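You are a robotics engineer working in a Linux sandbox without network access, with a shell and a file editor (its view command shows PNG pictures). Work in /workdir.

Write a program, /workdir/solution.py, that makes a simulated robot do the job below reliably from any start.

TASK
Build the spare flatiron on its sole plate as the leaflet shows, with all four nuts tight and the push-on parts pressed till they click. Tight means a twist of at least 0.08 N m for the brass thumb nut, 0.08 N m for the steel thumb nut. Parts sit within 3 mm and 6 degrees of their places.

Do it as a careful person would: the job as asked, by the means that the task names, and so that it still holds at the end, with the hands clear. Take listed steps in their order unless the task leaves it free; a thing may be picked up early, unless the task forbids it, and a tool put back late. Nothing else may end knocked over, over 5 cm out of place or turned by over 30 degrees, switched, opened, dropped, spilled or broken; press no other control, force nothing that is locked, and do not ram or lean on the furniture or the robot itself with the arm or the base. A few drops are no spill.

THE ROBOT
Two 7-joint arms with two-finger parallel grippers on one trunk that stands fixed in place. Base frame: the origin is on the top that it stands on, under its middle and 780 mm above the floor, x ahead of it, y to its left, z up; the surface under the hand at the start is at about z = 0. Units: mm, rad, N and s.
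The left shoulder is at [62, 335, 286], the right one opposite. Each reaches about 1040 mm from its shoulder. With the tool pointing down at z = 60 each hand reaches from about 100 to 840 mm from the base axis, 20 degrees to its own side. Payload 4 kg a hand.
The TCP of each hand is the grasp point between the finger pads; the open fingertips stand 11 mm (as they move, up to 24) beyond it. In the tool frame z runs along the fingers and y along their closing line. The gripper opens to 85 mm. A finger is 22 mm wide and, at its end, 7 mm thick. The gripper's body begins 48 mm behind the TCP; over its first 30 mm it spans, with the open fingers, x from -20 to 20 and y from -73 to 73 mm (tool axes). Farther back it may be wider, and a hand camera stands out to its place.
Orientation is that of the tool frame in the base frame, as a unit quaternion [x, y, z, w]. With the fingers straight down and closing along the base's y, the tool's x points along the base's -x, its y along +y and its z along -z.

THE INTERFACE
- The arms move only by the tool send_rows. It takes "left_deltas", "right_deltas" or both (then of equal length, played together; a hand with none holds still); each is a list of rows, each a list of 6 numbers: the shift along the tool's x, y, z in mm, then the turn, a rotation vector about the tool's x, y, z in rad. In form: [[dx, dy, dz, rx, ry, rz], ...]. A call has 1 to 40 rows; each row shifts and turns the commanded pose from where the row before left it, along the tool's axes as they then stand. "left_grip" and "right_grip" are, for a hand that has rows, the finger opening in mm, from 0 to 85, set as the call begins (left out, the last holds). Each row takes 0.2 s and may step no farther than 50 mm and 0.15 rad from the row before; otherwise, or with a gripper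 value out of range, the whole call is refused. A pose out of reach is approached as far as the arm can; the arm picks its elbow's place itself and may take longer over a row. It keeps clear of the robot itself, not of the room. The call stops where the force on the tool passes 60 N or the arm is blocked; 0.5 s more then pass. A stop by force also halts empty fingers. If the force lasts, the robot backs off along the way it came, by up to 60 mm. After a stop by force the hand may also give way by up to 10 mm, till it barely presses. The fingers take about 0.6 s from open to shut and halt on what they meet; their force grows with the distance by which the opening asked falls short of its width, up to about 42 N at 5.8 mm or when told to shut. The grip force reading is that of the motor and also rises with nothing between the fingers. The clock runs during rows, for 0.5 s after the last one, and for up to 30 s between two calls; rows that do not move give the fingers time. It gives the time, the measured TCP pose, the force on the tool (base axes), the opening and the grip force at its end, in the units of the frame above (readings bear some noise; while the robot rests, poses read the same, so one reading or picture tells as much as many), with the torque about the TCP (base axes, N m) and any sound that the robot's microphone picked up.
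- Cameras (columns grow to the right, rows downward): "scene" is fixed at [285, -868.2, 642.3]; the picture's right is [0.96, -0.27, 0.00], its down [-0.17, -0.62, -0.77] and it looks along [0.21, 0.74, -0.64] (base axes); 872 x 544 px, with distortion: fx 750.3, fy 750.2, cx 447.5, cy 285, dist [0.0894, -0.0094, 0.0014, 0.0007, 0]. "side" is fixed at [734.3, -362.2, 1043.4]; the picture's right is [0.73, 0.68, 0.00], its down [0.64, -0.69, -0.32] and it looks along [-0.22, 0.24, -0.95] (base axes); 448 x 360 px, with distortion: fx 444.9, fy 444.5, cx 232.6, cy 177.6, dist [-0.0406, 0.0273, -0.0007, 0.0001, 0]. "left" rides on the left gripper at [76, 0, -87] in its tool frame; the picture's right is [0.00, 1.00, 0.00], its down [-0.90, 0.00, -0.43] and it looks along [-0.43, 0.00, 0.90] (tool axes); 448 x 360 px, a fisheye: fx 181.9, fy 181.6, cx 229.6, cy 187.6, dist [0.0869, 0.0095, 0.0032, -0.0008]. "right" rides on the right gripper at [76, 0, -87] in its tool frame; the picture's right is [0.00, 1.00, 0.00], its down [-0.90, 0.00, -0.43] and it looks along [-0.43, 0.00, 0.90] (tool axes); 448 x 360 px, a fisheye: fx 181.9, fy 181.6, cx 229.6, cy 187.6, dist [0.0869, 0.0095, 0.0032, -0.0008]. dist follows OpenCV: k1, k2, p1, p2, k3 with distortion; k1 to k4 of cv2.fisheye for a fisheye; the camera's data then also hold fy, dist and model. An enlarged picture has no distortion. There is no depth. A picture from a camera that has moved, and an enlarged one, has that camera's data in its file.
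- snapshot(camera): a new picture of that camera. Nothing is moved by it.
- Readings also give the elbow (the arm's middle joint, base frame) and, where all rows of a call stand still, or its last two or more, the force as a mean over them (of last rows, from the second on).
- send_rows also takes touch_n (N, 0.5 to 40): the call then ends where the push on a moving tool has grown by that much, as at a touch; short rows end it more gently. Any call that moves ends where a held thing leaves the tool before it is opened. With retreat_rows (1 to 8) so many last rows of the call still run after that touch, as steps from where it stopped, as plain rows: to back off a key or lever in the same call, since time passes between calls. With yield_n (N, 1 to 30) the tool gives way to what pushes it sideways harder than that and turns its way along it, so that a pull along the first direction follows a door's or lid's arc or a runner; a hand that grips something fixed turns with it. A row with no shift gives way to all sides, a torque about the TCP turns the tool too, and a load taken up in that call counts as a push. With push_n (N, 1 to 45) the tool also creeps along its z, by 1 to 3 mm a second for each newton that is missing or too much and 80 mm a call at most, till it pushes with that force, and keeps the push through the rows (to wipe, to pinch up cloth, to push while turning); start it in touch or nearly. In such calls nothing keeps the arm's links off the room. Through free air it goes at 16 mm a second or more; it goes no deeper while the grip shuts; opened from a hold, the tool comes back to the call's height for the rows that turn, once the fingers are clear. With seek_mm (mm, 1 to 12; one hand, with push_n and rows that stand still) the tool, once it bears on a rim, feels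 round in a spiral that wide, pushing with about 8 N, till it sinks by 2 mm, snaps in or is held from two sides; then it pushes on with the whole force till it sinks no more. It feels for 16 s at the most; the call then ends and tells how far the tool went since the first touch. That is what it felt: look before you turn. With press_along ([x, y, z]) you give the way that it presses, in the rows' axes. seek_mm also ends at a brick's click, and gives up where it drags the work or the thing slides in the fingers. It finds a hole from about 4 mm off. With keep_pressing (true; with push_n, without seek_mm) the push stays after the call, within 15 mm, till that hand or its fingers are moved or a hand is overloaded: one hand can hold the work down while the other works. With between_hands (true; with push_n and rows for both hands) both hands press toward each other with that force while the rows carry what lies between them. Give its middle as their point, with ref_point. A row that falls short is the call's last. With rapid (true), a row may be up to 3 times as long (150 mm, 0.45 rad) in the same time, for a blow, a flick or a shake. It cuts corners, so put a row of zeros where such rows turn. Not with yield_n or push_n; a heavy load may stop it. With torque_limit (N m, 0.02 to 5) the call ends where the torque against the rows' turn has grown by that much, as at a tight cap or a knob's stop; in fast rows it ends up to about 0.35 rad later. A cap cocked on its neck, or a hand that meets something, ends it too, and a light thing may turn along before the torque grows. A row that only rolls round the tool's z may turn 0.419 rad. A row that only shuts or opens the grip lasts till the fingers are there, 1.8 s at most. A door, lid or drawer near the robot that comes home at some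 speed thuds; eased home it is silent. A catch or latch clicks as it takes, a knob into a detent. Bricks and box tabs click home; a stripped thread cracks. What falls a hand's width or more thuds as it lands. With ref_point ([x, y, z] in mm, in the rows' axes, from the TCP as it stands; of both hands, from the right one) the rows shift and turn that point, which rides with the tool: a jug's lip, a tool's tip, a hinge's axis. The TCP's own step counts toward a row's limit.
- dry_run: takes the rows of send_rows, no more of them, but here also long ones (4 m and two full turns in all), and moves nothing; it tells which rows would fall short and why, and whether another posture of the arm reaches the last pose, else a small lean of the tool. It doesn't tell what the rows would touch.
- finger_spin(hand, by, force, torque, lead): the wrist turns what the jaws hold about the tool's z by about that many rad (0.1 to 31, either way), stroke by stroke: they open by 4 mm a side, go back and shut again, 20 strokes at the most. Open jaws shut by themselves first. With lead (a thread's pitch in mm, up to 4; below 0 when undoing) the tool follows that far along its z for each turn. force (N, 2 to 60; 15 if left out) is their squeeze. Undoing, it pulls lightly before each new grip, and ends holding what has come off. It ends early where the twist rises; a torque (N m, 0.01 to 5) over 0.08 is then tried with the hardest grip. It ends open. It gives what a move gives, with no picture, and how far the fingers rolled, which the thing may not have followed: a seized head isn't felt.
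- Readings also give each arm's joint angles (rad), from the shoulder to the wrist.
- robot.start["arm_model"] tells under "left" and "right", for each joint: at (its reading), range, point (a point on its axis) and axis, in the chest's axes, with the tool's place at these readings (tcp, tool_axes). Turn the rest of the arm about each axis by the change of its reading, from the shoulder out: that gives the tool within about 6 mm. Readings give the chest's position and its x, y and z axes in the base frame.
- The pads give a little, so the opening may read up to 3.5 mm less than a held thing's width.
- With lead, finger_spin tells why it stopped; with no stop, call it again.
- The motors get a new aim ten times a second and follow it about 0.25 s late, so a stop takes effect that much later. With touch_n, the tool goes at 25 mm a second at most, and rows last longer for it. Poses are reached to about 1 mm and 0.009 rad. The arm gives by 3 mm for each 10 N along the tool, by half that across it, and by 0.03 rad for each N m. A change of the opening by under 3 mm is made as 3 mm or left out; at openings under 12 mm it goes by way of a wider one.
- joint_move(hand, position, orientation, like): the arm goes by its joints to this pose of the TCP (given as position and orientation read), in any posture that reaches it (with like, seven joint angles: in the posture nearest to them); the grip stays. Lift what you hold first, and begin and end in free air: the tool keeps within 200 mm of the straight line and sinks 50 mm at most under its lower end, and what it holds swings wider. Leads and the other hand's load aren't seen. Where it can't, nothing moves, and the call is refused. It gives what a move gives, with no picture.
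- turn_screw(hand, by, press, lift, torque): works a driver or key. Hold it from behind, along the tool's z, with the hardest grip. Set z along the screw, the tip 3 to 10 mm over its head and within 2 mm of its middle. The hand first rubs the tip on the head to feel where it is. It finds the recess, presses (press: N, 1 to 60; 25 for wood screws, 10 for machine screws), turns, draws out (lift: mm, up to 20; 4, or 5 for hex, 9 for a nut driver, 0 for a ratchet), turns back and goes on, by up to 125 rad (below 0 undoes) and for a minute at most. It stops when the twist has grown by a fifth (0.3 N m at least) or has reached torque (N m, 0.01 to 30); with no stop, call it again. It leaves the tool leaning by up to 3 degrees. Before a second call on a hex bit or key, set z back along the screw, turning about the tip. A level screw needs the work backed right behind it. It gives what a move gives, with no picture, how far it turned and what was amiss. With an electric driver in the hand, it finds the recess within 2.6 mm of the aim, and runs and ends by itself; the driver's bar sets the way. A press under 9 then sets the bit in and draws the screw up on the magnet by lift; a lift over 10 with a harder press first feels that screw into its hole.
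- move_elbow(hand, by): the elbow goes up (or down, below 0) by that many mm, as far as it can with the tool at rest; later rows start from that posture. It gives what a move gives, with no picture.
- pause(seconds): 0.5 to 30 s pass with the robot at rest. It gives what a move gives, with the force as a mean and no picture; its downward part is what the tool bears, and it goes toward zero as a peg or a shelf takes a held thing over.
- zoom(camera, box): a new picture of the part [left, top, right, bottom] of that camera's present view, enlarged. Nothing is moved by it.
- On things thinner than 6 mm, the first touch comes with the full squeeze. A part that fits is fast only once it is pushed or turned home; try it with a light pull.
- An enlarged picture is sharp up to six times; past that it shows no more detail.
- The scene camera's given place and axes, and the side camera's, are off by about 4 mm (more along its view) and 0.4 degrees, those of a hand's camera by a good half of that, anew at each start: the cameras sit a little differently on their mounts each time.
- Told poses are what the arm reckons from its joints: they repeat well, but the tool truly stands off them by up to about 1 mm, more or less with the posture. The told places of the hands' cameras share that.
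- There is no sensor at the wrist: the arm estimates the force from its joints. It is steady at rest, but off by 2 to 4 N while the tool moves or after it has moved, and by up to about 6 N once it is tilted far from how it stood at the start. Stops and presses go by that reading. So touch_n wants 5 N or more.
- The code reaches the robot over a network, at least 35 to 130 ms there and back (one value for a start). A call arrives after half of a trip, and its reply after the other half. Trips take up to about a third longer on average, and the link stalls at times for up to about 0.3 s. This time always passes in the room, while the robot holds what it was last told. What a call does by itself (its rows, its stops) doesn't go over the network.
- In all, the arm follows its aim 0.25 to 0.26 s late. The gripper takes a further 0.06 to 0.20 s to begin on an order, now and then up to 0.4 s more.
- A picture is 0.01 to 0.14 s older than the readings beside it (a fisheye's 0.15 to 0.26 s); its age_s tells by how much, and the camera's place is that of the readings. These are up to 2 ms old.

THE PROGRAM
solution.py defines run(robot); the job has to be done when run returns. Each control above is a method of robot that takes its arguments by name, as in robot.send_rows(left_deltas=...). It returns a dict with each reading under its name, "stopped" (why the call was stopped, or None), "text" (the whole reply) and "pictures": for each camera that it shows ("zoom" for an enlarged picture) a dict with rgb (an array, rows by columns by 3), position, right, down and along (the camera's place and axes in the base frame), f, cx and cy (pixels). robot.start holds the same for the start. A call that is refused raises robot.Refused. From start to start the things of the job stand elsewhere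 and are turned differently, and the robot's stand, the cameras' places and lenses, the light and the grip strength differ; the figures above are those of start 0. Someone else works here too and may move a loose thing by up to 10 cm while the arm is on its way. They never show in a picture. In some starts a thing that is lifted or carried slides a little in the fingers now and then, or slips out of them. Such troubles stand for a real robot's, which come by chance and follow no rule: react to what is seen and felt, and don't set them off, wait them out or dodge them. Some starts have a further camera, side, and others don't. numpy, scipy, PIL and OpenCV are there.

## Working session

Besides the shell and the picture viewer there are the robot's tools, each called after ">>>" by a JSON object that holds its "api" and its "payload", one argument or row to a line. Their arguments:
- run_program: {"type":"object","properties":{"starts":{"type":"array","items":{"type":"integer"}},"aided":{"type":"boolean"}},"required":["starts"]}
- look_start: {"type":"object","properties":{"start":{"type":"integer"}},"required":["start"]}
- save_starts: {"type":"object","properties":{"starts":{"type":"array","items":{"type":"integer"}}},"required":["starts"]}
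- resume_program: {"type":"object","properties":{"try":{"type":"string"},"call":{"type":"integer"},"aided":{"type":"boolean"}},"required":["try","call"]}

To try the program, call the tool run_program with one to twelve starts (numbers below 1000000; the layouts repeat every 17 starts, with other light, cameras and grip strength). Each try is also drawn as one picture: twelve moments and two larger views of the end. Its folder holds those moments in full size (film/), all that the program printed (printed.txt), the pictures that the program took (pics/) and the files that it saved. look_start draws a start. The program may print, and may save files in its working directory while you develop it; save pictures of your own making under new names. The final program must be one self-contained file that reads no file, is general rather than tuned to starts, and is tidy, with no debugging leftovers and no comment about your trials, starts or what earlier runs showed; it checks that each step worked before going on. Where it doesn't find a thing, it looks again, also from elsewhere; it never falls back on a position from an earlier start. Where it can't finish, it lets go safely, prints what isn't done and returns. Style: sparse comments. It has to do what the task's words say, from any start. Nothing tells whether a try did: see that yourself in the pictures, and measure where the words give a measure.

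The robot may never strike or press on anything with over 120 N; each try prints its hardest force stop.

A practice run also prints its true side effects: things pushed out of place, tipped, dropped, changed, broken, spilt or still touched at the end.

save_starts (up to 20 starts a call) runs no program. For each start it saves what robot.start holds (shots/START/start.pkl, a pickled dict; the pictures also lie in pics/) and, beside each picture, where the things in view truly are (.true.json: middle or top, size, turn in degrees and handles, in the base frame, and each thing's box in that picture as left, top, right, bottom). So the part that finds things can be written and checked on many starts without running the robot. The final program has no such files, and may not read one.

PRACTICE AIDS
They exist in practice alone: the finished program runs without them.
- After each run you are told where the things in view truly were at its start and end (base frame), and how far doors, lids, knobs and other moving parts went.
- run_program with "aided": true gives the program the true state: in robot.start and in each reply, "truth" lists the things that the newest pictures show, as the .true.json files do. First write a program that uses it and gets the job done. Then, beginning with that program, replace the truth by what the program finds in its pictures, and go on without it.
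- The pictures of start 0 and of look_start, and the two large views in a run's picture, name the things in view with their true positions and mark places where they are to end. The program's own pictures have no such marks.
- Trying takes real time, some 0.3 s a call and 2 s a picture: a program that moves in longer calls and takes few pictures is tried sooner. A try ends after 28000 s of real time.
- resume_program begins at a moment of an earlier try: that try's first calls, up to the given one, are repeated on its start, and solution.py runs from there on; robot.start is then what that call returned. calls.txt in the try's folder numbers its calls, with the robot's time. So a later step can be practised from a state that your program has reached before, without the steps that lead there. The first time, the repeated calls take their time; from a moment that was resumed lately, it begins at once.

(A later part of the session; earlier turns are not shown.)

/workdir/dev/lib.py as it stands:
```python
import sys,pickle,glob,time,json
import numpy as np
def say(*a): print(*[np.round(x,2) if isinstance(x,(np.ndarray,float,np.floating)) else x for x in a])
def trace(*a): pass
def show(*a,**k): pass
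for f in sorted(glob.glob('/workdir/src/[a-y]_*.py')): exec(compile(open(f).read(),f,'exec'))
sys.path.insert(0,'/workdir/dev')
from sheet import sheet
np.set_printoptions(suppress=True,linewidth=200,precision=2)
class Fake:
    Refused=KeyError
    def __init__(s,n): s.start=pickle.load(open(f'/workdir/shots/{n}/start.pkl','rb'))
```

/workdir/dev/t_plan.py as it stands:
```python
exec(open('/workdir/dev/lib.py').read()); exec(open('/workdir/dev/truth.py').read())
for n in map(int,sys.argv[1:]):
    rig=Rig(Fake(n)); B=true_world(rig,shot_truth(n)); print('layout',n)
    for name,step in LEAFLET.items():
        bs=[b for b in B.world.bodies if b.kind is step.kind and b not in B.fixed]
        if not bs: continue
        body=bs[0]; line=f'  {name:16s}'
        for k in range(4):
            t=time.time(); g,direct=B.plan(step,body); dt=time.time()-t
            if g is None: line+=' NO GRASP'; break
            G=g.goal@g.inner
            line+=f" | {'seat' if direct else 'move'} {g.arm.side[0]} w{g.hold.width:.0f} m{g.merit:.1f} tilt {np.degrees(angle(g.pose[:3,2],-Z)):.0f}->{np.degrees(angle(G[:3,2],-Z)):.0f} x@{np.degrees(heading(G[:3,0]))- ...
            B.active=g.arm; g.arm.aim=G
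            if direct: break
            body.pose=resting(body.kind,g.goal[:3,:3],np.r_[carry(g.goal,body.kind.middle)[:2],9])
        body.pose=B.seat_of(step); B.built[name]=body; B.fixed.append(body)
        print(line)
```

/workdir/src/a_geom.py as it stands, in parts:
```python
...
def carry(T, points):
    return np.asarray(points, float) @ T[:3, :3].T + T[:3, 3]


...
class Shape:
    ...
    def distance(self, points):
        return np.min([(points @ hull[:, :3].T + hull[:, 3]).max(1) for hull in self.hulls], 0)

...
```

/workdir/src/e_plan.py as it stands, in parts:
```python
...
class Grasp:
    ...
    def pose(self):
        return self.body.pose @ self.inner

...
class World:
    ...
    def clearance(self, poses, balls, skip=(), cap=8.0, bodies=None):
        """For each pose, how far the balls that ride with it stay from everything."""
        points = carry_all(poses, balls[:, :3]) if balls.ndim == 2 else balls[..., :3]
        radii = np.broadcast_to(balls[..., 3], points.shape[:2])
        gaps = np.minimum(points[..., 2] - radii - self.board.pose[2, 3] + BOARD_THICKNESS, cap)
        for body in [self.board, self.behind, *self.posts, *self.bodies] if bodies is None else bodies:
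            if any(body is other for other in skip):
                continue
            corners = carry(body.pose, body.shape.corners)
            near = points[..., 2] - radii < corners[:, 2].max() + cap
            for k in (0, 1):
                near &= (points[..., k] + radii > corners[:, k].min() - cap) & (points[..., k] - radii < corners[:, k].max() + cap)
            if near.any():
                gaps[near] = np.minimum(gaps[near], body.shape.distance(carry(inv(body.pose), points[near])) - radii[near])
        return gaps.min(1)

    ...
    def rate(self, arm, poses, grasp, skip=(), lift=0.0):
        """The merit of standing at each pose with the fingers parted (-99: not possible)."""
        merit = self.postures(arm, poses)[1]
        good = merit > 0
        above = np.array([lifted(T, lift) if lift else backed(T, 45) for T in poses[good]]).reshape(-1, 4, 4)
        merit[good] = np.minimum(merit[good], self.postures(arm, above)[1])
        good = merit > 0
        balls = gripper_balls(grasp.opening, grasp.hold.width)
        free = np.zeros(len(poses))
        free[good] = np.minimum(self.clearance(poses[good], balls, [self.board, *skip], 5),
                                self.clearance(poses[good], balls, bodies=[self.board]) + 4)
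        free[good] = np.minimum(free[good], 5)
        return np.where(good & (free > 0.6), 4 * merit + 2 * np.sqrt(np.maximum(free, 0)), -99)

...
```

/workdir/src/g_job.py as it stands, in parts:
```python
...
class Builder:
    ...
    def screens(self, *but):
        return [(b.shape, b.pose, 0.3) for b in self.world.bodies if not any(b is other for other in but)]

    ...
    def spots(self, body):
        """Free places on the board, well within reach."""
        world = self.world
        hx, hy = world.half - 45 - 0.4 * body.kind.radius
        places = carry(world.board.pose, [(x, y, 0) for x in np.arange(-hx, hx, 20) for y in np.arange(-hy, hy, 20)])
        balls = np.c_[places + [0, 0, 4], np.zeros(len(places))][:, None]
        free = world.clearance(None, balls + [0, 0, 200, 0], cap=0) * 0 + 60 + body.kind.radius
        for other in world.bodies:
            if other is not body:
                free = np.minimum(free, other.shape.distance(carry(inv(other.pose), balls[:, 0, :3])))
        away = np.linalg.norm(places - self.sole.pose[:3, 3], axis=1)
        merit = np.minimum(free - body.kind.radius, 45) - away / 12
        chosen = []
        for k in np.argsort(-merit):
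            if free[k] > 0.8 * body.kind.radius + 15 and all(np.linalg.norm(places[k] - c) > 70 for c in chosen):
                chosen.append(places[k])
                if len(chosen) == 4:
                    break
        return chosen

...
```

```bash
cd /workdir && python3 - <<'EOF'
s=open('src/e_plan.py').read()
s=s.replace('''        gaps = np.minimum(points[..., 2] - radii - self.board.pose[2, 3] + BOARD_THICKNESS, cap)
        for body in [self.board, self.behind, *self.posts, *self.bodies] if bodies is None else bodies:
            if any(body is other for other in skip):
                continue
''','''        gaps = np.full(radii.shape, float(cap))
        for body in [self.board, self.behind, *self.posts, *self.bodies] if bodies is None else bodies:
            if body in skip:
                continue
            if body is self.board:
                gaps = np.minimum(gaps, points[..., 2] - radii - body.pose[2, 3] + BOARD_THICKNESS)
''')
s=s.replace('''        free[good] = np.minimum(self.clearance(poses[good], balls, [self.board, *skip], 5),
                                self.clearance(poses[good], balls, bodies=[self.board]) + 4)
        free[good] = np.minimum(free[good], 5)
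''','''        ground = self.clearance(poses[good], balls, bodies=[self.board])
        body = self.clearance(poses[good], balls[balls[:, 3] > 5], bodies=[self.board]) - 2
        free[good] = np.min([self.clearance(poses[good], balls, [self.board, *skip], 5), body, np.where(ground > 0.5, 5, 0)], 0)
''')
open('src/e_plan.py','w').write(s)
s=open('src/g_job.py').read()
s=s.replace("if not any(b is other for other in but)]","if b not in but]")
s=s.replace('''        balls = np.c_[places + [0, 0, 4], np.zeros(len(places))][:, None]
        free = world.clearance(None, balls + [0, 0, 200, 0], cap=0) * 0 + 60 + body.kind.radius
        for other in world.bodies:
            if other is not body:
                free = np.minimum(free, other.shape.distance(carry(inv(other.pose), balls[:, 0, :3])))
''','''        free = np.min([b.shape.distance(carry(inv(b.pose), places + [0, 0, 6])) for b in world.bodies if b is not body], 0)
''')
s=s.replace("if free[k] > 0.8 * body.kind.radius + 15 and","if free[k] > min(body.kind.radius + 15, 45) and")
open('src/g_job.py','w').write(s)
EOF
python3 dev/t_plan.py 0 7
```

```text
layout 0
  element          | seat l w56 m5.3 tilt 0->0 x@-180 z@-45 sink -1.0 0.1s
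  plate            | seat l w56 m6.3 tilt 0->0 x@-180 z@-45 sink -1.0 0.0s
  left brass nut   | move r w16 m0.1 tilt 56->34 x@75 z@-105 sink 3.4 0.1s | seat r w16 m4.9 tilt 0->0 x@-150 z@-45 sink -1.5 1.3s
  right brass nut  | seat r w16 m4.8 tilt 0->0 x@-45 z@-45 sink -1.5 0.5s
  spacer           | seat r w14 m3.8 tilt 0->0 x@120 z@-45 sink -1.5 0.7s
  thermostat       | seat r w18 m6.3 tilt 0->0 x@0 z@-45 sink -2.0 0.0s
  spindle          | move r w12 m5.0 tilt 12->12 x@-57 z@123 sink -9.6 0.3s | seat r w12 m5.4 tilt 12->78 x@75 z@75 sink -2.5 0.2s
  block            | seat l w42 m7.3 tilt 0->0 x@-180 z@-45 sink -2.5 0.1s
  fuse             | seat r w12 m6.5 tilt 0->0 x@-150 z@-45 sink -1.0 0.7s
  cover            | seat l w58 m7.2 tilt 0->0 x@-180 z@-45 sink -32.0 0.0s
  deck             | seat l w58 m6.9 tilt 0->0 x@-180 z@-45 sink -1.0 0.0s
  front steel nut  | seat r w17 m5.7 tilt 0->0 x@90 z@-45 sink -2.0 0.2s
  rear steel nut   | seat r w17 m5.7 tilt 0->0 x@90 z@-45 sink -2.0 0.2s
  knob             | seat r w36 m5.7 tilt 0->0 x@90 z@-45 sink -2.0 0.3s
  handle           | move r w26 m5.7 tilt 39->52 x@45 z@45 sink -0.3 0.1s | seat l w24 m7.3 tilt 0->0 x@-180 z@-45 sink -50.0 0.0s
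  bulb             | seat r w12 m4.5 tilt 0->90 x@71 z@60 sink -2.8 0.1s
  sleeve           | move l w16 m5.6 tilt 33->33 x@-154 z@-154 sink -5.8 0.5s | seat r w16 m5.7 tilt 0->90 x@-126 z@60 sink -2.3 0.2s
  cap              | move l w24 m7.2 tilt 23->23 x@-36 z@-36 sink 0.0 0.5s | seat l w19 m6.8 tilt 12->78 x@30 z@-150 sink -6.2 0.5s
layout 7
  element          | seat l w56 m5.3 tilt 0->0 x@-180 z@-45 sink -1.0 0.1s
  plate            | seat l w56 m6.3 tilt 0->0 x@-180 z@-45 sink -1.0 0.0s
  left brass nut   | seat r w16 m4.9 tilt 0->0 x@-150 z@-45 sink -1.5 1.9s
  right brass nut  | seat r w16 m4.9 tilt 0->0 x@-45 z@-45 sink -1.5 1.5s
  spacer           | seat r w14 m3.8 tilt 0->0 x@120 z@-45 sink -1.5 0.8s
  thermostat       | seat r w18 m6.3 tilt 0->0 x@0 z@-45 sink -2.0 0.0s
  spindle          | seat r w12 m5.7 tilt 27->67 x@75 z@75 sink -2.9 0.2s
  block            | move r w16 m4.8 tilt 39->39 x@-112 z@-112 sink -5.5 0.2s | move r w16 m6.9 tilt 33->57 x@45 z@45 sink -1.0 0.1s | seat r w42 m7.3 tilt 0->0 x@0 z@-45 sink -2.5 0.1s
  fuse             | move r w12 m1.3 tilt 51->39 x@75 z@-105 sink 1.7 0.2s | seat r w12 m6.2 tilt 0->0 x@-150 z@-45 sink -2.0 0.8s
  cover            | seat l w58 m7.2 tilt 0->0 x@-180 z@-45 sink -32.0 0.0s
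  deck             | seat l w58 m6.9 tilt 0->0 x@-180 z@-45 sink -1.0 0.0s
  front steel nut  | seat l w17 m5.7 tilt 0->0 x@-210 z@-45 sink -2.0 0.2s
  rear steel nut   | move r w17 m0.9 tilt 33->57 x@45 z@45 sink 1.3 0.1s | seat r w17 m5.7 tilt 0->0 x@90 z@-45 sink -2.0 0.2s
  knob             | seat r w36 m5.7 tilt 0->0 x@90 z@-45 sink -2.0 0.4s
  handle           | move r w26 m5.7 tilt 39->52 x@45 z@45 sink -0.3 0.2s | seat l w24 m7.3 tilt 0->0 x@0 z@-45 sink -50.0 0.0s
  bulb             | move l w12 m5.7 tilt 0->0 x@39 z@28 sink 7.3 0.5s | seat r w12 m4.5 tilt 0->90 x@-141 z@60 sink -2.7 0.2s
```

```bash
cd /workdir && ls -la . src dev runs && wc -l src/*.py dev/*.py
```

```text
.:
total 48
drwxr-xr-x  8 agent agent 4096 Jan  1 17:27 .
drwxr-xr-x 22 root  root  4096 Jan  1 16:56 ..
drwxr-xr-x  2 agent agent 4096 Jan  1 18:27 dev
drwxr-xr-x  2 agent agent 4096 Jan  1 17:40 pics
drwxr-xr-x 12 agent agent 4096 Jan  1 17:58 runs
drwxr-xr-x 19 agent agent 4096 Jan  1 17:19 shots
-rw-r--r--  1 agent agent 5834 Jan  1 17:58 solution.py
drwxr-xr-x  2 agent agent 4096 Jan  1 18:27 src
drwxr-xr-x  3 agent agent 4096 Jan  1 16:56 start0

dev:
total 108
drwxr-xr-x 2 agent agent 4096 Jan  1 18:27 .
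drwxr-xr-x 8 agent agent 4096 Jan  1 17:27 ..
-rw-r--r-- 1 agent agent 3154 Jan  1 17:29 base.py
-rw-r--r-- 1 agent agent  389 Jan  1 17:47 cal0.pkl
-rw-r--r-- 1 agent agent  802 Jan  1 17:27 e1.py
-rw-r--r-- 1 agent agent 1755 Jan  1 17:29 e2.py
-rw-r--r-- 1 agent agent 1410 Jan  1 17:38 e3.py
-rw-r--r-- 1 agent agent 2714 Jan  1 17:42 e4.py
-rw-r--r-- 1 agent agent 2680 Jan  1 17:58 e5.py
-rw-r--r-- 1 agent agent  531 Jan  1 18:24 lib.py
-rw-r--r-- 1 agent agent 3124 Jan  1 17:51 m_cover.py
-rw-r--r-- 1 agent agent 1849 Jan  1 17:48 m_deck.py
-rw-r--r-- 1 agent agent 1933 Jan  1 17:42 m_finger.py
-rw-r--r-- 1 agent agent 1783 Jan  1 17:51 m_handle.py
-rw-r--r-- 1 agent agent 1514 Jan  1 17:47 m_plate.py
-rw-r--r-- 1 agent agent 3431 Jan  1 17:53 m_small.py
-rw-r--r-- 1 agent agent 2815 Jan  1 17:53 m_small2.py
-rw-r--r-- 1 agent agent 2269 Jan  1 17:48 m_sole.py
-rw-r--r-- 1 agent agent 3115 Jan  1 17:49 m_sole2.py
-rw-r--r-- 1 agent agent 1034 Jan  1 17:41 ortho.py
-rw-r--r-- 1 agent agent 4139 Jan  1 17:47 para.py
-rw-r--r-- 1 agent agent  759 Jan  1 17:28 sheet.py
-rw-r--r-- 1 agent agent  476 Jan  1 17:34 show.py
-rw-r--r-- 1 agent agent 2084 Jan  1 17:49 sole.pkl
-rw-r--r-- 1 agent agent 1120 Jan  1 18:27 t_plan.py
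-rw-r--r-- 1 agent agent 2125 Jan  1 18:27 truth.py

runs:
total 48
drwxr-xr-x 12 agent agent 4096 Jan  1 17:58 .
drwxr-xr-x  8 agent agent 4096 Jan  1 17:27 ..
drwxr-xr-x  4 agent agent 4096 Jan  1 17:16 001_start0
drwxr-xr-x  4 agent agent 4096 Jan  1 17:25 003_start16
drwxr-xr-x  4 agent agent 4096 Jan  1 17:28 004_start0
drwxr-xr-x  4 agent agent 4096 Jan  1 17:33 005_start0
drwxr-xr-x  4 agent agent 4096 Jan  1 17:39 006_start1
drwxr-xr-x  4 agent agent 4096 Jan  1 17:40 006_start10
drwxr-xr-x  4 agent agent 4096 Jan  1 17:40 006_start13
drwxr-xr-x  4 agent agent 4096 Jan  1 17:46 007_start0
drwxr-xr-x  4 agent agent 4096 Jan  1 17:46 007_start10
drwxr-xr-x  4 agent agent 4096 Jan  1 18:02 008_start0

src:
total 80
drwxr-xr-x 2 agent agent  4096 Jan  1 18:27 .
drwxr-xr-x 8 agent agent  4096 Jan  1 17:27 ..
-rw-r--r-- 1 agent agent  7094 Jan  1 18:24 a_geom.py
-rw-r--r-- 1 agent agent  9195 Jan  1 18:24 b_parts.py
-rw-r--r-- 1 agent agent  7334 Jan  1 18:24 c_view.py
-rw-r--r-- 1 agent agent 10960 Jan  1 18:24 d_arm.py
-rw-r--r-- 1 agent agent 11062 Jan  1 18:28 e_plan.py
-rw-r--r-- 1 agent agent 17161 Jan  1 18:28 g_job.py
   205 src/a_geom.py
   186 src/b_parts.py
   148 src/c_view.py
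   222 src/d_arm.py
   206 src/e_plan.py
   326 src/g_job.py
    58 dev/base.py
    14 dev/e1.py
    35 dev/e2.py
    21 dev/e3.py
    49 dev/e4.py
    48 dev/e5.py
    12 dev/lib.py
    49 dev/m_cover.py
    31 dev/m_deck.py
    37 dev/m_finger.py
    26 dev/m_handle.py
    24 dev/m_plate.py
    49 dev/m_small.py
    40 dev/m_small2.py
    30 dev/m_sole.py
    43 dev/m_sole2.py
    17 dev/ortho.py
    83 dev/para.py
    14 dev/sheet.py
    10 dev/show.py
    17 dev/t_plan.py
    38 dev/truth.py
  2038 total
```

```bash
cd /workdir && cat src/a_geom.py src/b_parts.py
```

```text
"""Builds the flatiron on its sole plate, in the leaflet's order. Units: mm, rad, N."""
from functools import lru_cache

import cv2
import numpy as np
from scipy.spatial import ConvexHull
from scipy.spatial.transform import Rotation

X, Y, Z = np.eye(3)
rad = np.radians


def unit(v):
    v = np.asarray(v, float)
    return v / np.maximum(np.linalg.norm(v, axis=-1, keepdims=True), 1e-12)


def turn(axis, angle=1.0):
    return cv2.Rodrigues(np.asarray(axis, float) * angle)[0]


def rotvec(R):
    return Rotation.from_matrix(R).as_rotvec()


def angle(a, b):
    return np.arccos(np.clip(np.dot(unit(a), unit(b)), -1, 1))


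def pose(R=None, p=(0, 0, 0)):
    T = np.eye(4)
    T[:3, 3] = p
    if R is not None:
        T[:3, :3] = R
    return T


def shift(x, y, z):
    return pose(None, (x, y, z))


def inv(T):
    return pose(T[:3, :3].T, -T[:3, :3].T @ T[:3, 3])


def carry(T, points):
    return np.asarray(points, float) @ T[:3, :3].T + T[:3, 3]


def moved(T, d=(0, 0, 0), w=(0, 0, 0)):
    """T shifted by d and turned by w about its own origin, both in base axes."""
    return pose(turn(w) @ T[:3, :3], T[:3, 3] + d)


def swing(a, b):
    """The smallest rotation that takes direction a to direction b."""
    axis = np.cross(unit(a), unit(b))
    if np.linalg.norm(axis) < 1e-9:
        axis = np.cross(a, X if abs(unit(a)[0]) < 0.9 else Y)
    return turn(unit(axis), angle(a, b))


def downward(yaw):
    c, s = np.cos(yaw), np.sin(yaw)
    return np.array([[c, s, 0], [s, -c, 0], [0, 0, -1.0]])


def heading(v):
    return np.arctan2(v[1], v[0])


def wrap(a):
    return (a + np.pi) % (2 * np.pi) - np.pi


def apart(A, B):
    """Distance and angle between two poses."""
    return np.linalg.norm(A[:3, 3] - B[:3, 3]), np.linalg.norm(rotvec(A[:3, :3].T @ B[:3, :3]))


def carry_all(poses, points):
    return np.einsum('nij,mj->nmi', poses[:, :3, :3], points) + poses[:, None, :3, 3]


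def circle(r, n=32):
    a = np.arange(n) * 2 * np.pi / n
    return r * np.c_[np.cos(a), np.sin(a)]


def oblong(hx, hy, r, n=3):
    points = []
    for k, (sx, sy) in enumerate(((1, 1), (-1, 1), (-1, -1), (1, -1))):
        a = (k + np.linspace(0, 1, n + 1)) * np.pi / 2
        points.append(np.c_[sx * (hx - r) + r * np.cos(a), sy * (hy - r) + r * np.sin(a)])
    return np.vstack(points)


def mirrored(half):
    half = np.array(half, float)
    return np.vstack([half[::-1], half * [1, -1]])


def ring(outline, z):
    return np.c_[outline, np.full(len(outline), float(z))]


class Shape:
    """A body made of convex lofts: its edges, coloured skin points and hulls."""

    def __init__(self, step=1.0):
        self.step = step
        self.edges = np.zeros((0, 14))
        self.skin = np.zeros((0, 6))
        self.colours = np.zeros(0, 'U8')
        self.corners = np.zeros((0, 3))
        self.hulls = []

    def _edge(self, a, b, n1, n2, crease):
        rows = []
        for a, b, n1, n2, crease in zip(a, b, n1, n2, crease):
            length = np.linalg.norm(b - a)
            k = max(1, int(round(length / self.step)))
            rest = np.r_[unit(b - a), n1, n2, crease, length / k]
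            rows.append(np.c_[a + np.outer((np.arange(k) + 0.5) / k, b - a), np.tile(rest, (k, 1))])
        self.edges = np.vstack([self.edges] + rows)

    def _paint(self, points, normals, colour):
        self.skin = np.vstack([self.skin, np.c_[points, np.broadcast_to(normals, points.shape)]])
        self.colours = np.r_[self.colours, [colour] * len(points)]

    def loft(self, rings, colour='', at=np.eye(4), lines=(), sharp=50):
        r = carry(at, np.array(rings))
        after = np.roll(r, -1, 1)
        sides = unit(np.cross(after[1:] - r[:-1], r[1:] - after[:-1]))
        up = np.broadcast_to(at[:3, 2], r[:1].shape)
        faces = np.concatenate([-up, sides, up])
        limit = np.cos(rad(sharp))
        for k in range(len(r)):
            crease = (np.sum(faces[k] * faces[k + 1], 1) < limit) | (k in lines)
            self._edge(r[k], after[k], faces[k], faces[k + 1], crease)
        for k, n in enumerate(sides):
            before = np.roll(n, 1, 0)
            self._edge(r[k], r[k + 1], before, n, np.sum(before * n, 1) < limit)
            height = np.linalg.norm(r[k + 1] - r[k], axis=1).mean()
            for j in range(len(n)):
                width = np.linalg.norm(after[k, j] - r[k, j])
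                for s in self._spread(width):
                    t = self._spread(height)[:, None]
                    low, high = (r[i, j] + s * (after[i, j] - r[i, j]) for i in (k, k + 1))
                    self._paint(low + t * (high - low), n[j], colour)
        for k, normal in ((0, -at[:3, 2]), (-1, at[:3, 2])):
            middle = r[k].mean(0)
            rim = np.vstack([a + np.outer(self._spread(np.linalg.norm(b - a)), b - a)
                             for a, b in zip(r[k], after[k])])
            for s in (0.55, 0.8):
                self._paint(middle + s * (rim - middle), normal, colour)
        points = r.reshape(-1, 3)
        self.corners = np.vstack([self.corners, points])
        self.hulls.append(np.unique(ConvexHull(points).equations.round(4), axis=0))
        return self

    def _spread(self, length):
        k = max(1, int(round(length / (2.5 * self.step))))
        return (np.arange(k) + 0.5) / k

    def lathe(self, profile, colour='', at=np.eye(4), lines=(), n=32):
        return self.loft([ring(circle(r, n), z) for r, z in profile], colour, at, lines)

    def prism(self, outline, z0, z1, colour='', at=np.eye(4)):
        return self.loft([ring(outline, z0), ring(outline, z1)], colour, at)

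    def mark(self, outline, z, x=0.0, y=0.0, side=1):
        """A line on a level face, such as the rim of a hole."""
        a = ring(np.asarray(outline) + [x, y], z)
        n = np.tile(Z * side, (len(a), 1))
        self._edge(a, np.roll(a, -1, 0), n, n, np.ones(len(a)))
        return self

    def blocks(self, points, eye, margin=-0.25):
        """Which points this body hides from the eye (all in its own frame)."""
        hidden = np.zeros(len(points), bool)
        for hull in self.hulls:
            near = points @ hull[:, :3].T + hull[:, 3] - margin
            far = hull[:, :3] @ eye + hull[:, 3] - margin
            with np.errstate(divide='ignore', invalid='ignore'):
                t = near / (near - far)
            enter = np.where(near > 0, np.where(far < 0, t, 2), 0).max(1)
            leave = np.where((near <= 0) & (far > 0), t, 1).min(1)
            hidden |= enter < leave
        return hidden

    def distance(self, points):
        return np.min([(points @ hull[:, :3].T + hull[:, 3]).max(1) for hull in self.hulls], 0)

    @property
    def bounds(self):
        return self.corners.min(0), self.corners.max(0)

    def contour(self, eye):
        """Indices of the edges that show from the eye."""
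        e = self.edges
        ray = eye - e[:, :3]
        front1, front2 = np.sum(ray * e[:, 6:9], 1) > 0, np.sum(ray * e[:, 9:12], 1) > 0
        k = np.flatnonzero((front1 != front2) | (front1 & (e[:, 12] > 0)))
        return k[~self.blocks(e[k, :3], eye)]


# The iron's frame: origin on top of the sole at its thick post, x toward the tip.
SOLE_LINE = mirrored([(-95.3, 39.6), (-91.6, 43.3), (-30, 43.5), (-15, 43.0), (0, 41.7), (15, 39.25), (30, 35.6),
                      (45, 31.0), (60, 25.35), (75, 18.35), (90, 9.9), (103.4, 1.5)])
PLATE_LINE = mirrored([(-66, 24), (-62, 28), (-30, 28), (-15, 27.7), (0, 26.45), (15, 24.1), (30, 20.75),
                       (45, 16.4), (67, 8.1)])
DECK_LINE = mirrored([(-91.7, 24.8), (-87.6, 28.9), (-30, 28.95), (-15, 28.75), (0, 27.8), (15, 26.05), (30, 23.5),
                      (45, 20.2), (60, 16.1), (75.8, 10.85)])
SKIRT_LINE = mirrored([(-95, 39), (-91, 43), (-30, 43), (-15, 42.6), (0, 41.3), (15, 38.8), (35, 33.8), (55, 27),
                       (78, 16.5), (102, 1.5)])
PLATE_HOLES = [(56, 0, 3.2), (-56, 0, 3.2), (18, 0, 3.2), (0, 0, 4.2), (-30, 19, 3.7), (-30, -19, 3.7)]
STUDS = [(56, 0, 2.3, 59.6), (-56, 0, 2.3, 59.6), (-30, 19, 2.45, 21.5), (-30, -19, 2.45, 21.5), (0, 0, 2.95, 25),
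         (18, 0, 2.0, 26), (-78.5, 13, 1.9, 10), (-78.5, -13, 1.9, 10)]
SOLE_THICKNESS, BOARD_THICKNESS = 7, 9


def with_pin(shape, x, y, r, z0, z1, colour):
    return shape.lathe([(r, z0), (r, z1 - 0.55 * r), (0.62 * r, z1)], colour, shift(x, y, 0), n=16)


def with_holes(shape, z, holes):
    for x, y, r in holes:
        shape.mark(circle(r, 24), z, x, y)
    return shape


def drum(r, h, colour, top=0.0, bottom=0.0, bevel=0.35):
    shape = Shape(0.7).lathe([(r - bevel, 0), (r, bevel), (r, h - bevel), (r - bevel, h)], colour, lines=(1, 2))
    if top:
        shape.mark(circle(top, 24), h)
    if bottom:
        shape.mark(circle(bottom, 24), 0, side=-1)
    return shape


def make_sole():
    shape = Shape(1.2).prism(SOLE_LINE, -SOLE_THICKNESS, 0, 'metal')
    for x, y, r, h in STUDS:
        with_pin(shape, x, y, r, 0, h, 'metal')
    return shape


def make_jig():
    shape = Shape(2).prism(oblong(6, 29.4, 0.5, 1), -SOLE_THICKNESS, -2, 'brown', shift(-102.3, 0, 0))
    for side in (1, -1):
        shape.prism(oblong(27, 6.1, 0.5, 1), -SOLE_THICKNESS, -2, 'brown', shift(-57.15, side * 50.4, 0))
        front = pose(turn(Z, -side * rad(24)), (69.45, side * 28.56, 0))
        shape.prism(oblong(18, 6.3, 0.5, 1), -SOLE_THICKNESS, -2, 'brown', front)
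    return shape


def make_cover():
    top = DECK_LINE * [0.996, 0.985]
    shape = Shape(1.2).loft([ring(SKIRT_LINE, 0), ring(SKIRT_LINE, 3), ring(top, 34)], 'metal')
    return with_holes(shape.prism(top, 34, 40, 'metal'), 40, [(56, 0, 3.8), (-56, 0, 3.8), (0, 0, 7.8)])


def make_thermostat():
    shape = Shape(0.7).prism(oblong(19, 9, 2) + [8, 0], 0, 8, 'blue').lathe([(6, 8), (6, 11)], 'brass')
    for side in (1, -1):
        shape.prism(oblong(8.2, 1.75, 0.05, 1) + [17.8, side * 5.77], 8, 8.5, 'brass')
    return with_holes(with_pin(shape, 0, 0, 2.2, 11, 18, 'brass'), 8, [(18, 0, 2.65)])


def make_block():
    shape = with_pin(Shape(0.7).prism(oblong(7.9, 21, 1.8), 0, 12.4, 'brown'), 0, 0, 1.9, 12.4, 19, 'brass')
    return with_holes(shape, 12.4, [(0, 13, 2.63), (0, -13, 2.63)])


def make_bulb():
    dome = [(5.95 * np.cos(a), 11.2 + 5.6 * np.sin(a)) for a in np.linspace(0, 1.4, 5)]
    return Shape(0.7).lathe([(5.6, 0), (6, 0.4), (6, 7)], 'metal').lathe([(5.95, 7)] + dome, 'white')


def make_handle():
    shape = Shape(1.2)
    section = [(5, 44), (1.5, 45.5), (0, 49), (0, 59), (1.5, 62.5), (5, 64)]
    shape.loft([ring(oblong(74.3 - i, 12 - i, 5.3 - i), z) for i, z in section], 'red')
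    for x in (56, -56):
        shape.lathe([(13.2, 0), (13.2, 13), (11.3, 31)], 'red', shift(x, 0, 0))
        shape.lathe([(11.3, 31), (12.2, 46)], 'red', shift(x, 0, 0))
    shape.lathe([(8.8, 63.5), (8.8, 65)], 'black', shift(-58.5, 0, 0))
    shape.lathe([(6.3, 63.5), (6.3, 67.4)], 'brass', shift(54, 0, 0))
    return with_pin(with_pin(shape, -58.5, 0, 2.9, 65, 75.5, 'black'), 54, 0, 1.8, 67.4, 73.5, 'brass')


class Hold:
    """A way to pinch a part: the closing line (None: any across its axis) and the patch that the pads meet."""

    def __init__(self, line, width, low, high):
        self.line, self.width = line, width
        spans = [np.linspace(a, b, max(1, int(round(b - a)) + 1)) for a, b in zip(low, high)]
        self.patch = np.stack(np.meshgrid(*spans), -1).reshape(-1, 3)
        self.middle = self.patch.mean(0)


def round_holds(r, z0, z1, length=0):
    holds = [Hold(None, 2 * r, (0, 0, z0), (0, 0, z1))]
    if length:
        holds.append(Hold(Z, length, (-0.6 * r, -0.6 * r, length / 2), (0.6 * r, 0.6 * r, length / 2)))
    return holds


class Kind:
    """fit: 'loose', 'push' or 'screw'. turns: how many ways round it goes on (0: any)."""

    def __init__(self, name, shape, holds, fit='loose', turns=0, reversible=False):
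        self.name, self.shape, self.holds = name, shape, holds
        self.fit, self.turns, self.reversible = fit, turns, reversible
        low, high = shape.bounds
        self.middle, self.size = (low + high) / 2, high - low
        self.radius = np.linalg.norm(shape.corners - self.middle, axis=1).max()


SOLE = Kind('sole plate', make_sole(), [], turns=1)
JIG = Kind('jig', make_jig(), [], turns=1)
ELEMENT = Kind('heating element', with_holes(Shape(1.2).prism(PLATE_LINE, 0, 4, 'beige'), 4, PLATE_HOLES),
               [Hold(Y, 56, (-33, 0, 0), (-13, 0, 4))], turns=1)
PLATE = Kind('pressure plate', with_holes(Shape(1.2).prism(PLATE_LINE, 0, 7, 'black'), 7, PLATE_HOLES),
             [Hold(Y, 56, (-33, 0, 0), (-13, 0, 7))], turns=1)
BRASS = Kind('brass nut', drum(8, 10, 'brass', 2.82, 2.82), round_holds(8, 0.5, 9.5, 10), 'screw', reversible=True)
STEEL = Kind('steel nut', drum(8.5, 12, 'metal', 2.82, 2.82), round_holds(8.5, 0.5, 11.5, 12), 'screw', reversible=True)
SPACER = Kind('spacer', drum(7.1, 8, 'white', 3.55, 3.55), round_holds(7, 0.5, 7.5, 8), reversible=True)
THERMOSTAT = Kind('thermostat', make_thermostat(),
                  [Hold(Y, 18, (-3, 0, 0), (17, 0, 8)), Hold(X, 38, (8, -7, 0), (8, 7, 8))], 'push', turns=1)
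SPINDLE = Kind('spindle', with_pin(drum(6, 23.5, 'yellow'), 0, 0, 2.8, 23.5, 30, 'metal'),
               round_holds(6, 0.5, 23), 'push')
BLOCK = Kind('terminal block', make_block(),
             [Hold(Y, 42, (-6, 0, 0), (6, 0, 12)), Hold(X, 16, (0, -10, 0), (0, 10, 12))], 'push', turns=2)
FUSE = Kind('fuse', drum(6, 14, 'green', 4.4), round_holds(6, 0.5, 13.5, 14), 'push')
COVER = Kind('cover', make_cover(), [Hold(Y, 58, (-33, 0, 34), (-13, 0, 40))], turns=1)
DECK = Kind('deck', with_holes(Shape(1.2).prism(DECK_LINE, 0, 9, 'red'), 9, [(56, 0, 3.45), (-56, 0, 3.45), (0, 0, 7.1)]),
            [Hold(Y, 58, (-33, 0, 0), (-13, 0, 9))], turns=1)
KNOB = Kind('knob', drum(17.9, 12, 'black'), round_holds(18, 0.5, 11.5, 12), 'push')
HANDLE = Kind('handle', make_handle(),
              [Hold(Y, 24, (-10, 0, 49), (10, 0, 59)), Hold(Z, 20, (-10, -7, 54), (10, 7, 54)),
               Hold(X, 26.4, (56, 0, 0), (56, 0, 14)), Hold(X, 26.4, (-56, 0, 0), (-56, 0, 14))], 'push', turns=1)
BULB = Kind('bulb', make_bulb(), round_holds(6, 0.5, 11), 'push')
SLEEVE = Kind('cord sleeve', drum(8, 14, 'grey', bottom=4.6).lathe([(7.55, 14), (5.8, 37.7)], 'grey'),
              round_holds(8, 0.5, 14), 'push')
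CAP = Kind('lamp cap', drum(9.45, 24.2, 'orange', bottom=7.6), round_holds(9.5, 0.5, 23.5, 24), 'push')


class Step:
    """A part, the earlier step whose part takes it (None: the sole), and its seat and pin tops in that one's frame."""

    def __init__(self, kind, host, seat, pins):
        self.kind, self.host, self.seat, self.pins = kind, host, shift(*seat), np.array(pins, float)
        self.rise = self.pins[:, 2].max() - seat[2]


LONG_STUDS = [(56, 0, 59.6), (-56, 0, 59.6)]
LEAFLET = {
    'element': Step(ELEMENT, None, (0, 0, 0), LONG_STUDS),
    'plate': Step(PLATE, None, (0, 0, 4), LONG_STUDS),
    'left brass nut': Step(BRASS, None, (-30, 19, 11), [(-30, 19, 21.5)]),
    'right brass nut': Step(BRASS, None, (-30, -19, 11), [(-30, -19, 21.5)]),
    'spacer': Step(SPACER, None, (0, 0, 11), [(0, 0, 25)]),
    'thermostat': Step(THERMOSTAT, None, (0, 0, 19), [(0, 0, 25), (18, 0, 26)]),
    'spindle': Step(SPINDLE, 'thermostat', (0, 0, 11), [(0, 0, 18)]),
    'block': Step(BLOCK, None, (-78.5, 0, 0), [(-78.5, 13, 10), (-78.5, -13, 10)]),
    'fuse': Step(FUSE, 'block', (0, 0, 12.4), [(0, 0, 19)]),
    'cover': Step(COVER, None, (0, 0, 0), LONG_STUDS),
    'deck': Step(DECK, None, (0, 0, 40), LONG_STUDS),
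    'front steel nut': Step(STEEL, None, (56, 0, 49), [(56, 0, 59.6)]),
    'rear steel nut': Step(STEEL, None, (-56, 0, 49), [(-56, 0, 59.6)]),
    'knob': Step(KNOB, 'spindle', (0, 0, 23.5), [(0, 0, 30)]),
    'handle': Step(HANDLE, 'deck', (0, 0, 9), [(56, 0, 21), (-56, 0, 21)]),
    'bulb': Step(BULB, 'handle', (54, 0, 67.4), [(54, 0, 73.5)]),
    'sleeve': Step(SLEEVE, 'handle', (-58.5, 0, 65), [(-58.5, 0, 75.5)]),
    'cap': Step(CAP, 'bulb', (0, 0, -2.9), [(0, 0, 16.8)]),
}


class Body:
    def __init__(self, kind, T):
        self.kind, self.shape, self.pose = kind, kind.shape, T

    @property
    def middle(self):
        return carry(self.pose, self.kind.middle)

    @property
    def tilt(self):
        return angle(self.pose[:3, 2], Z)
```

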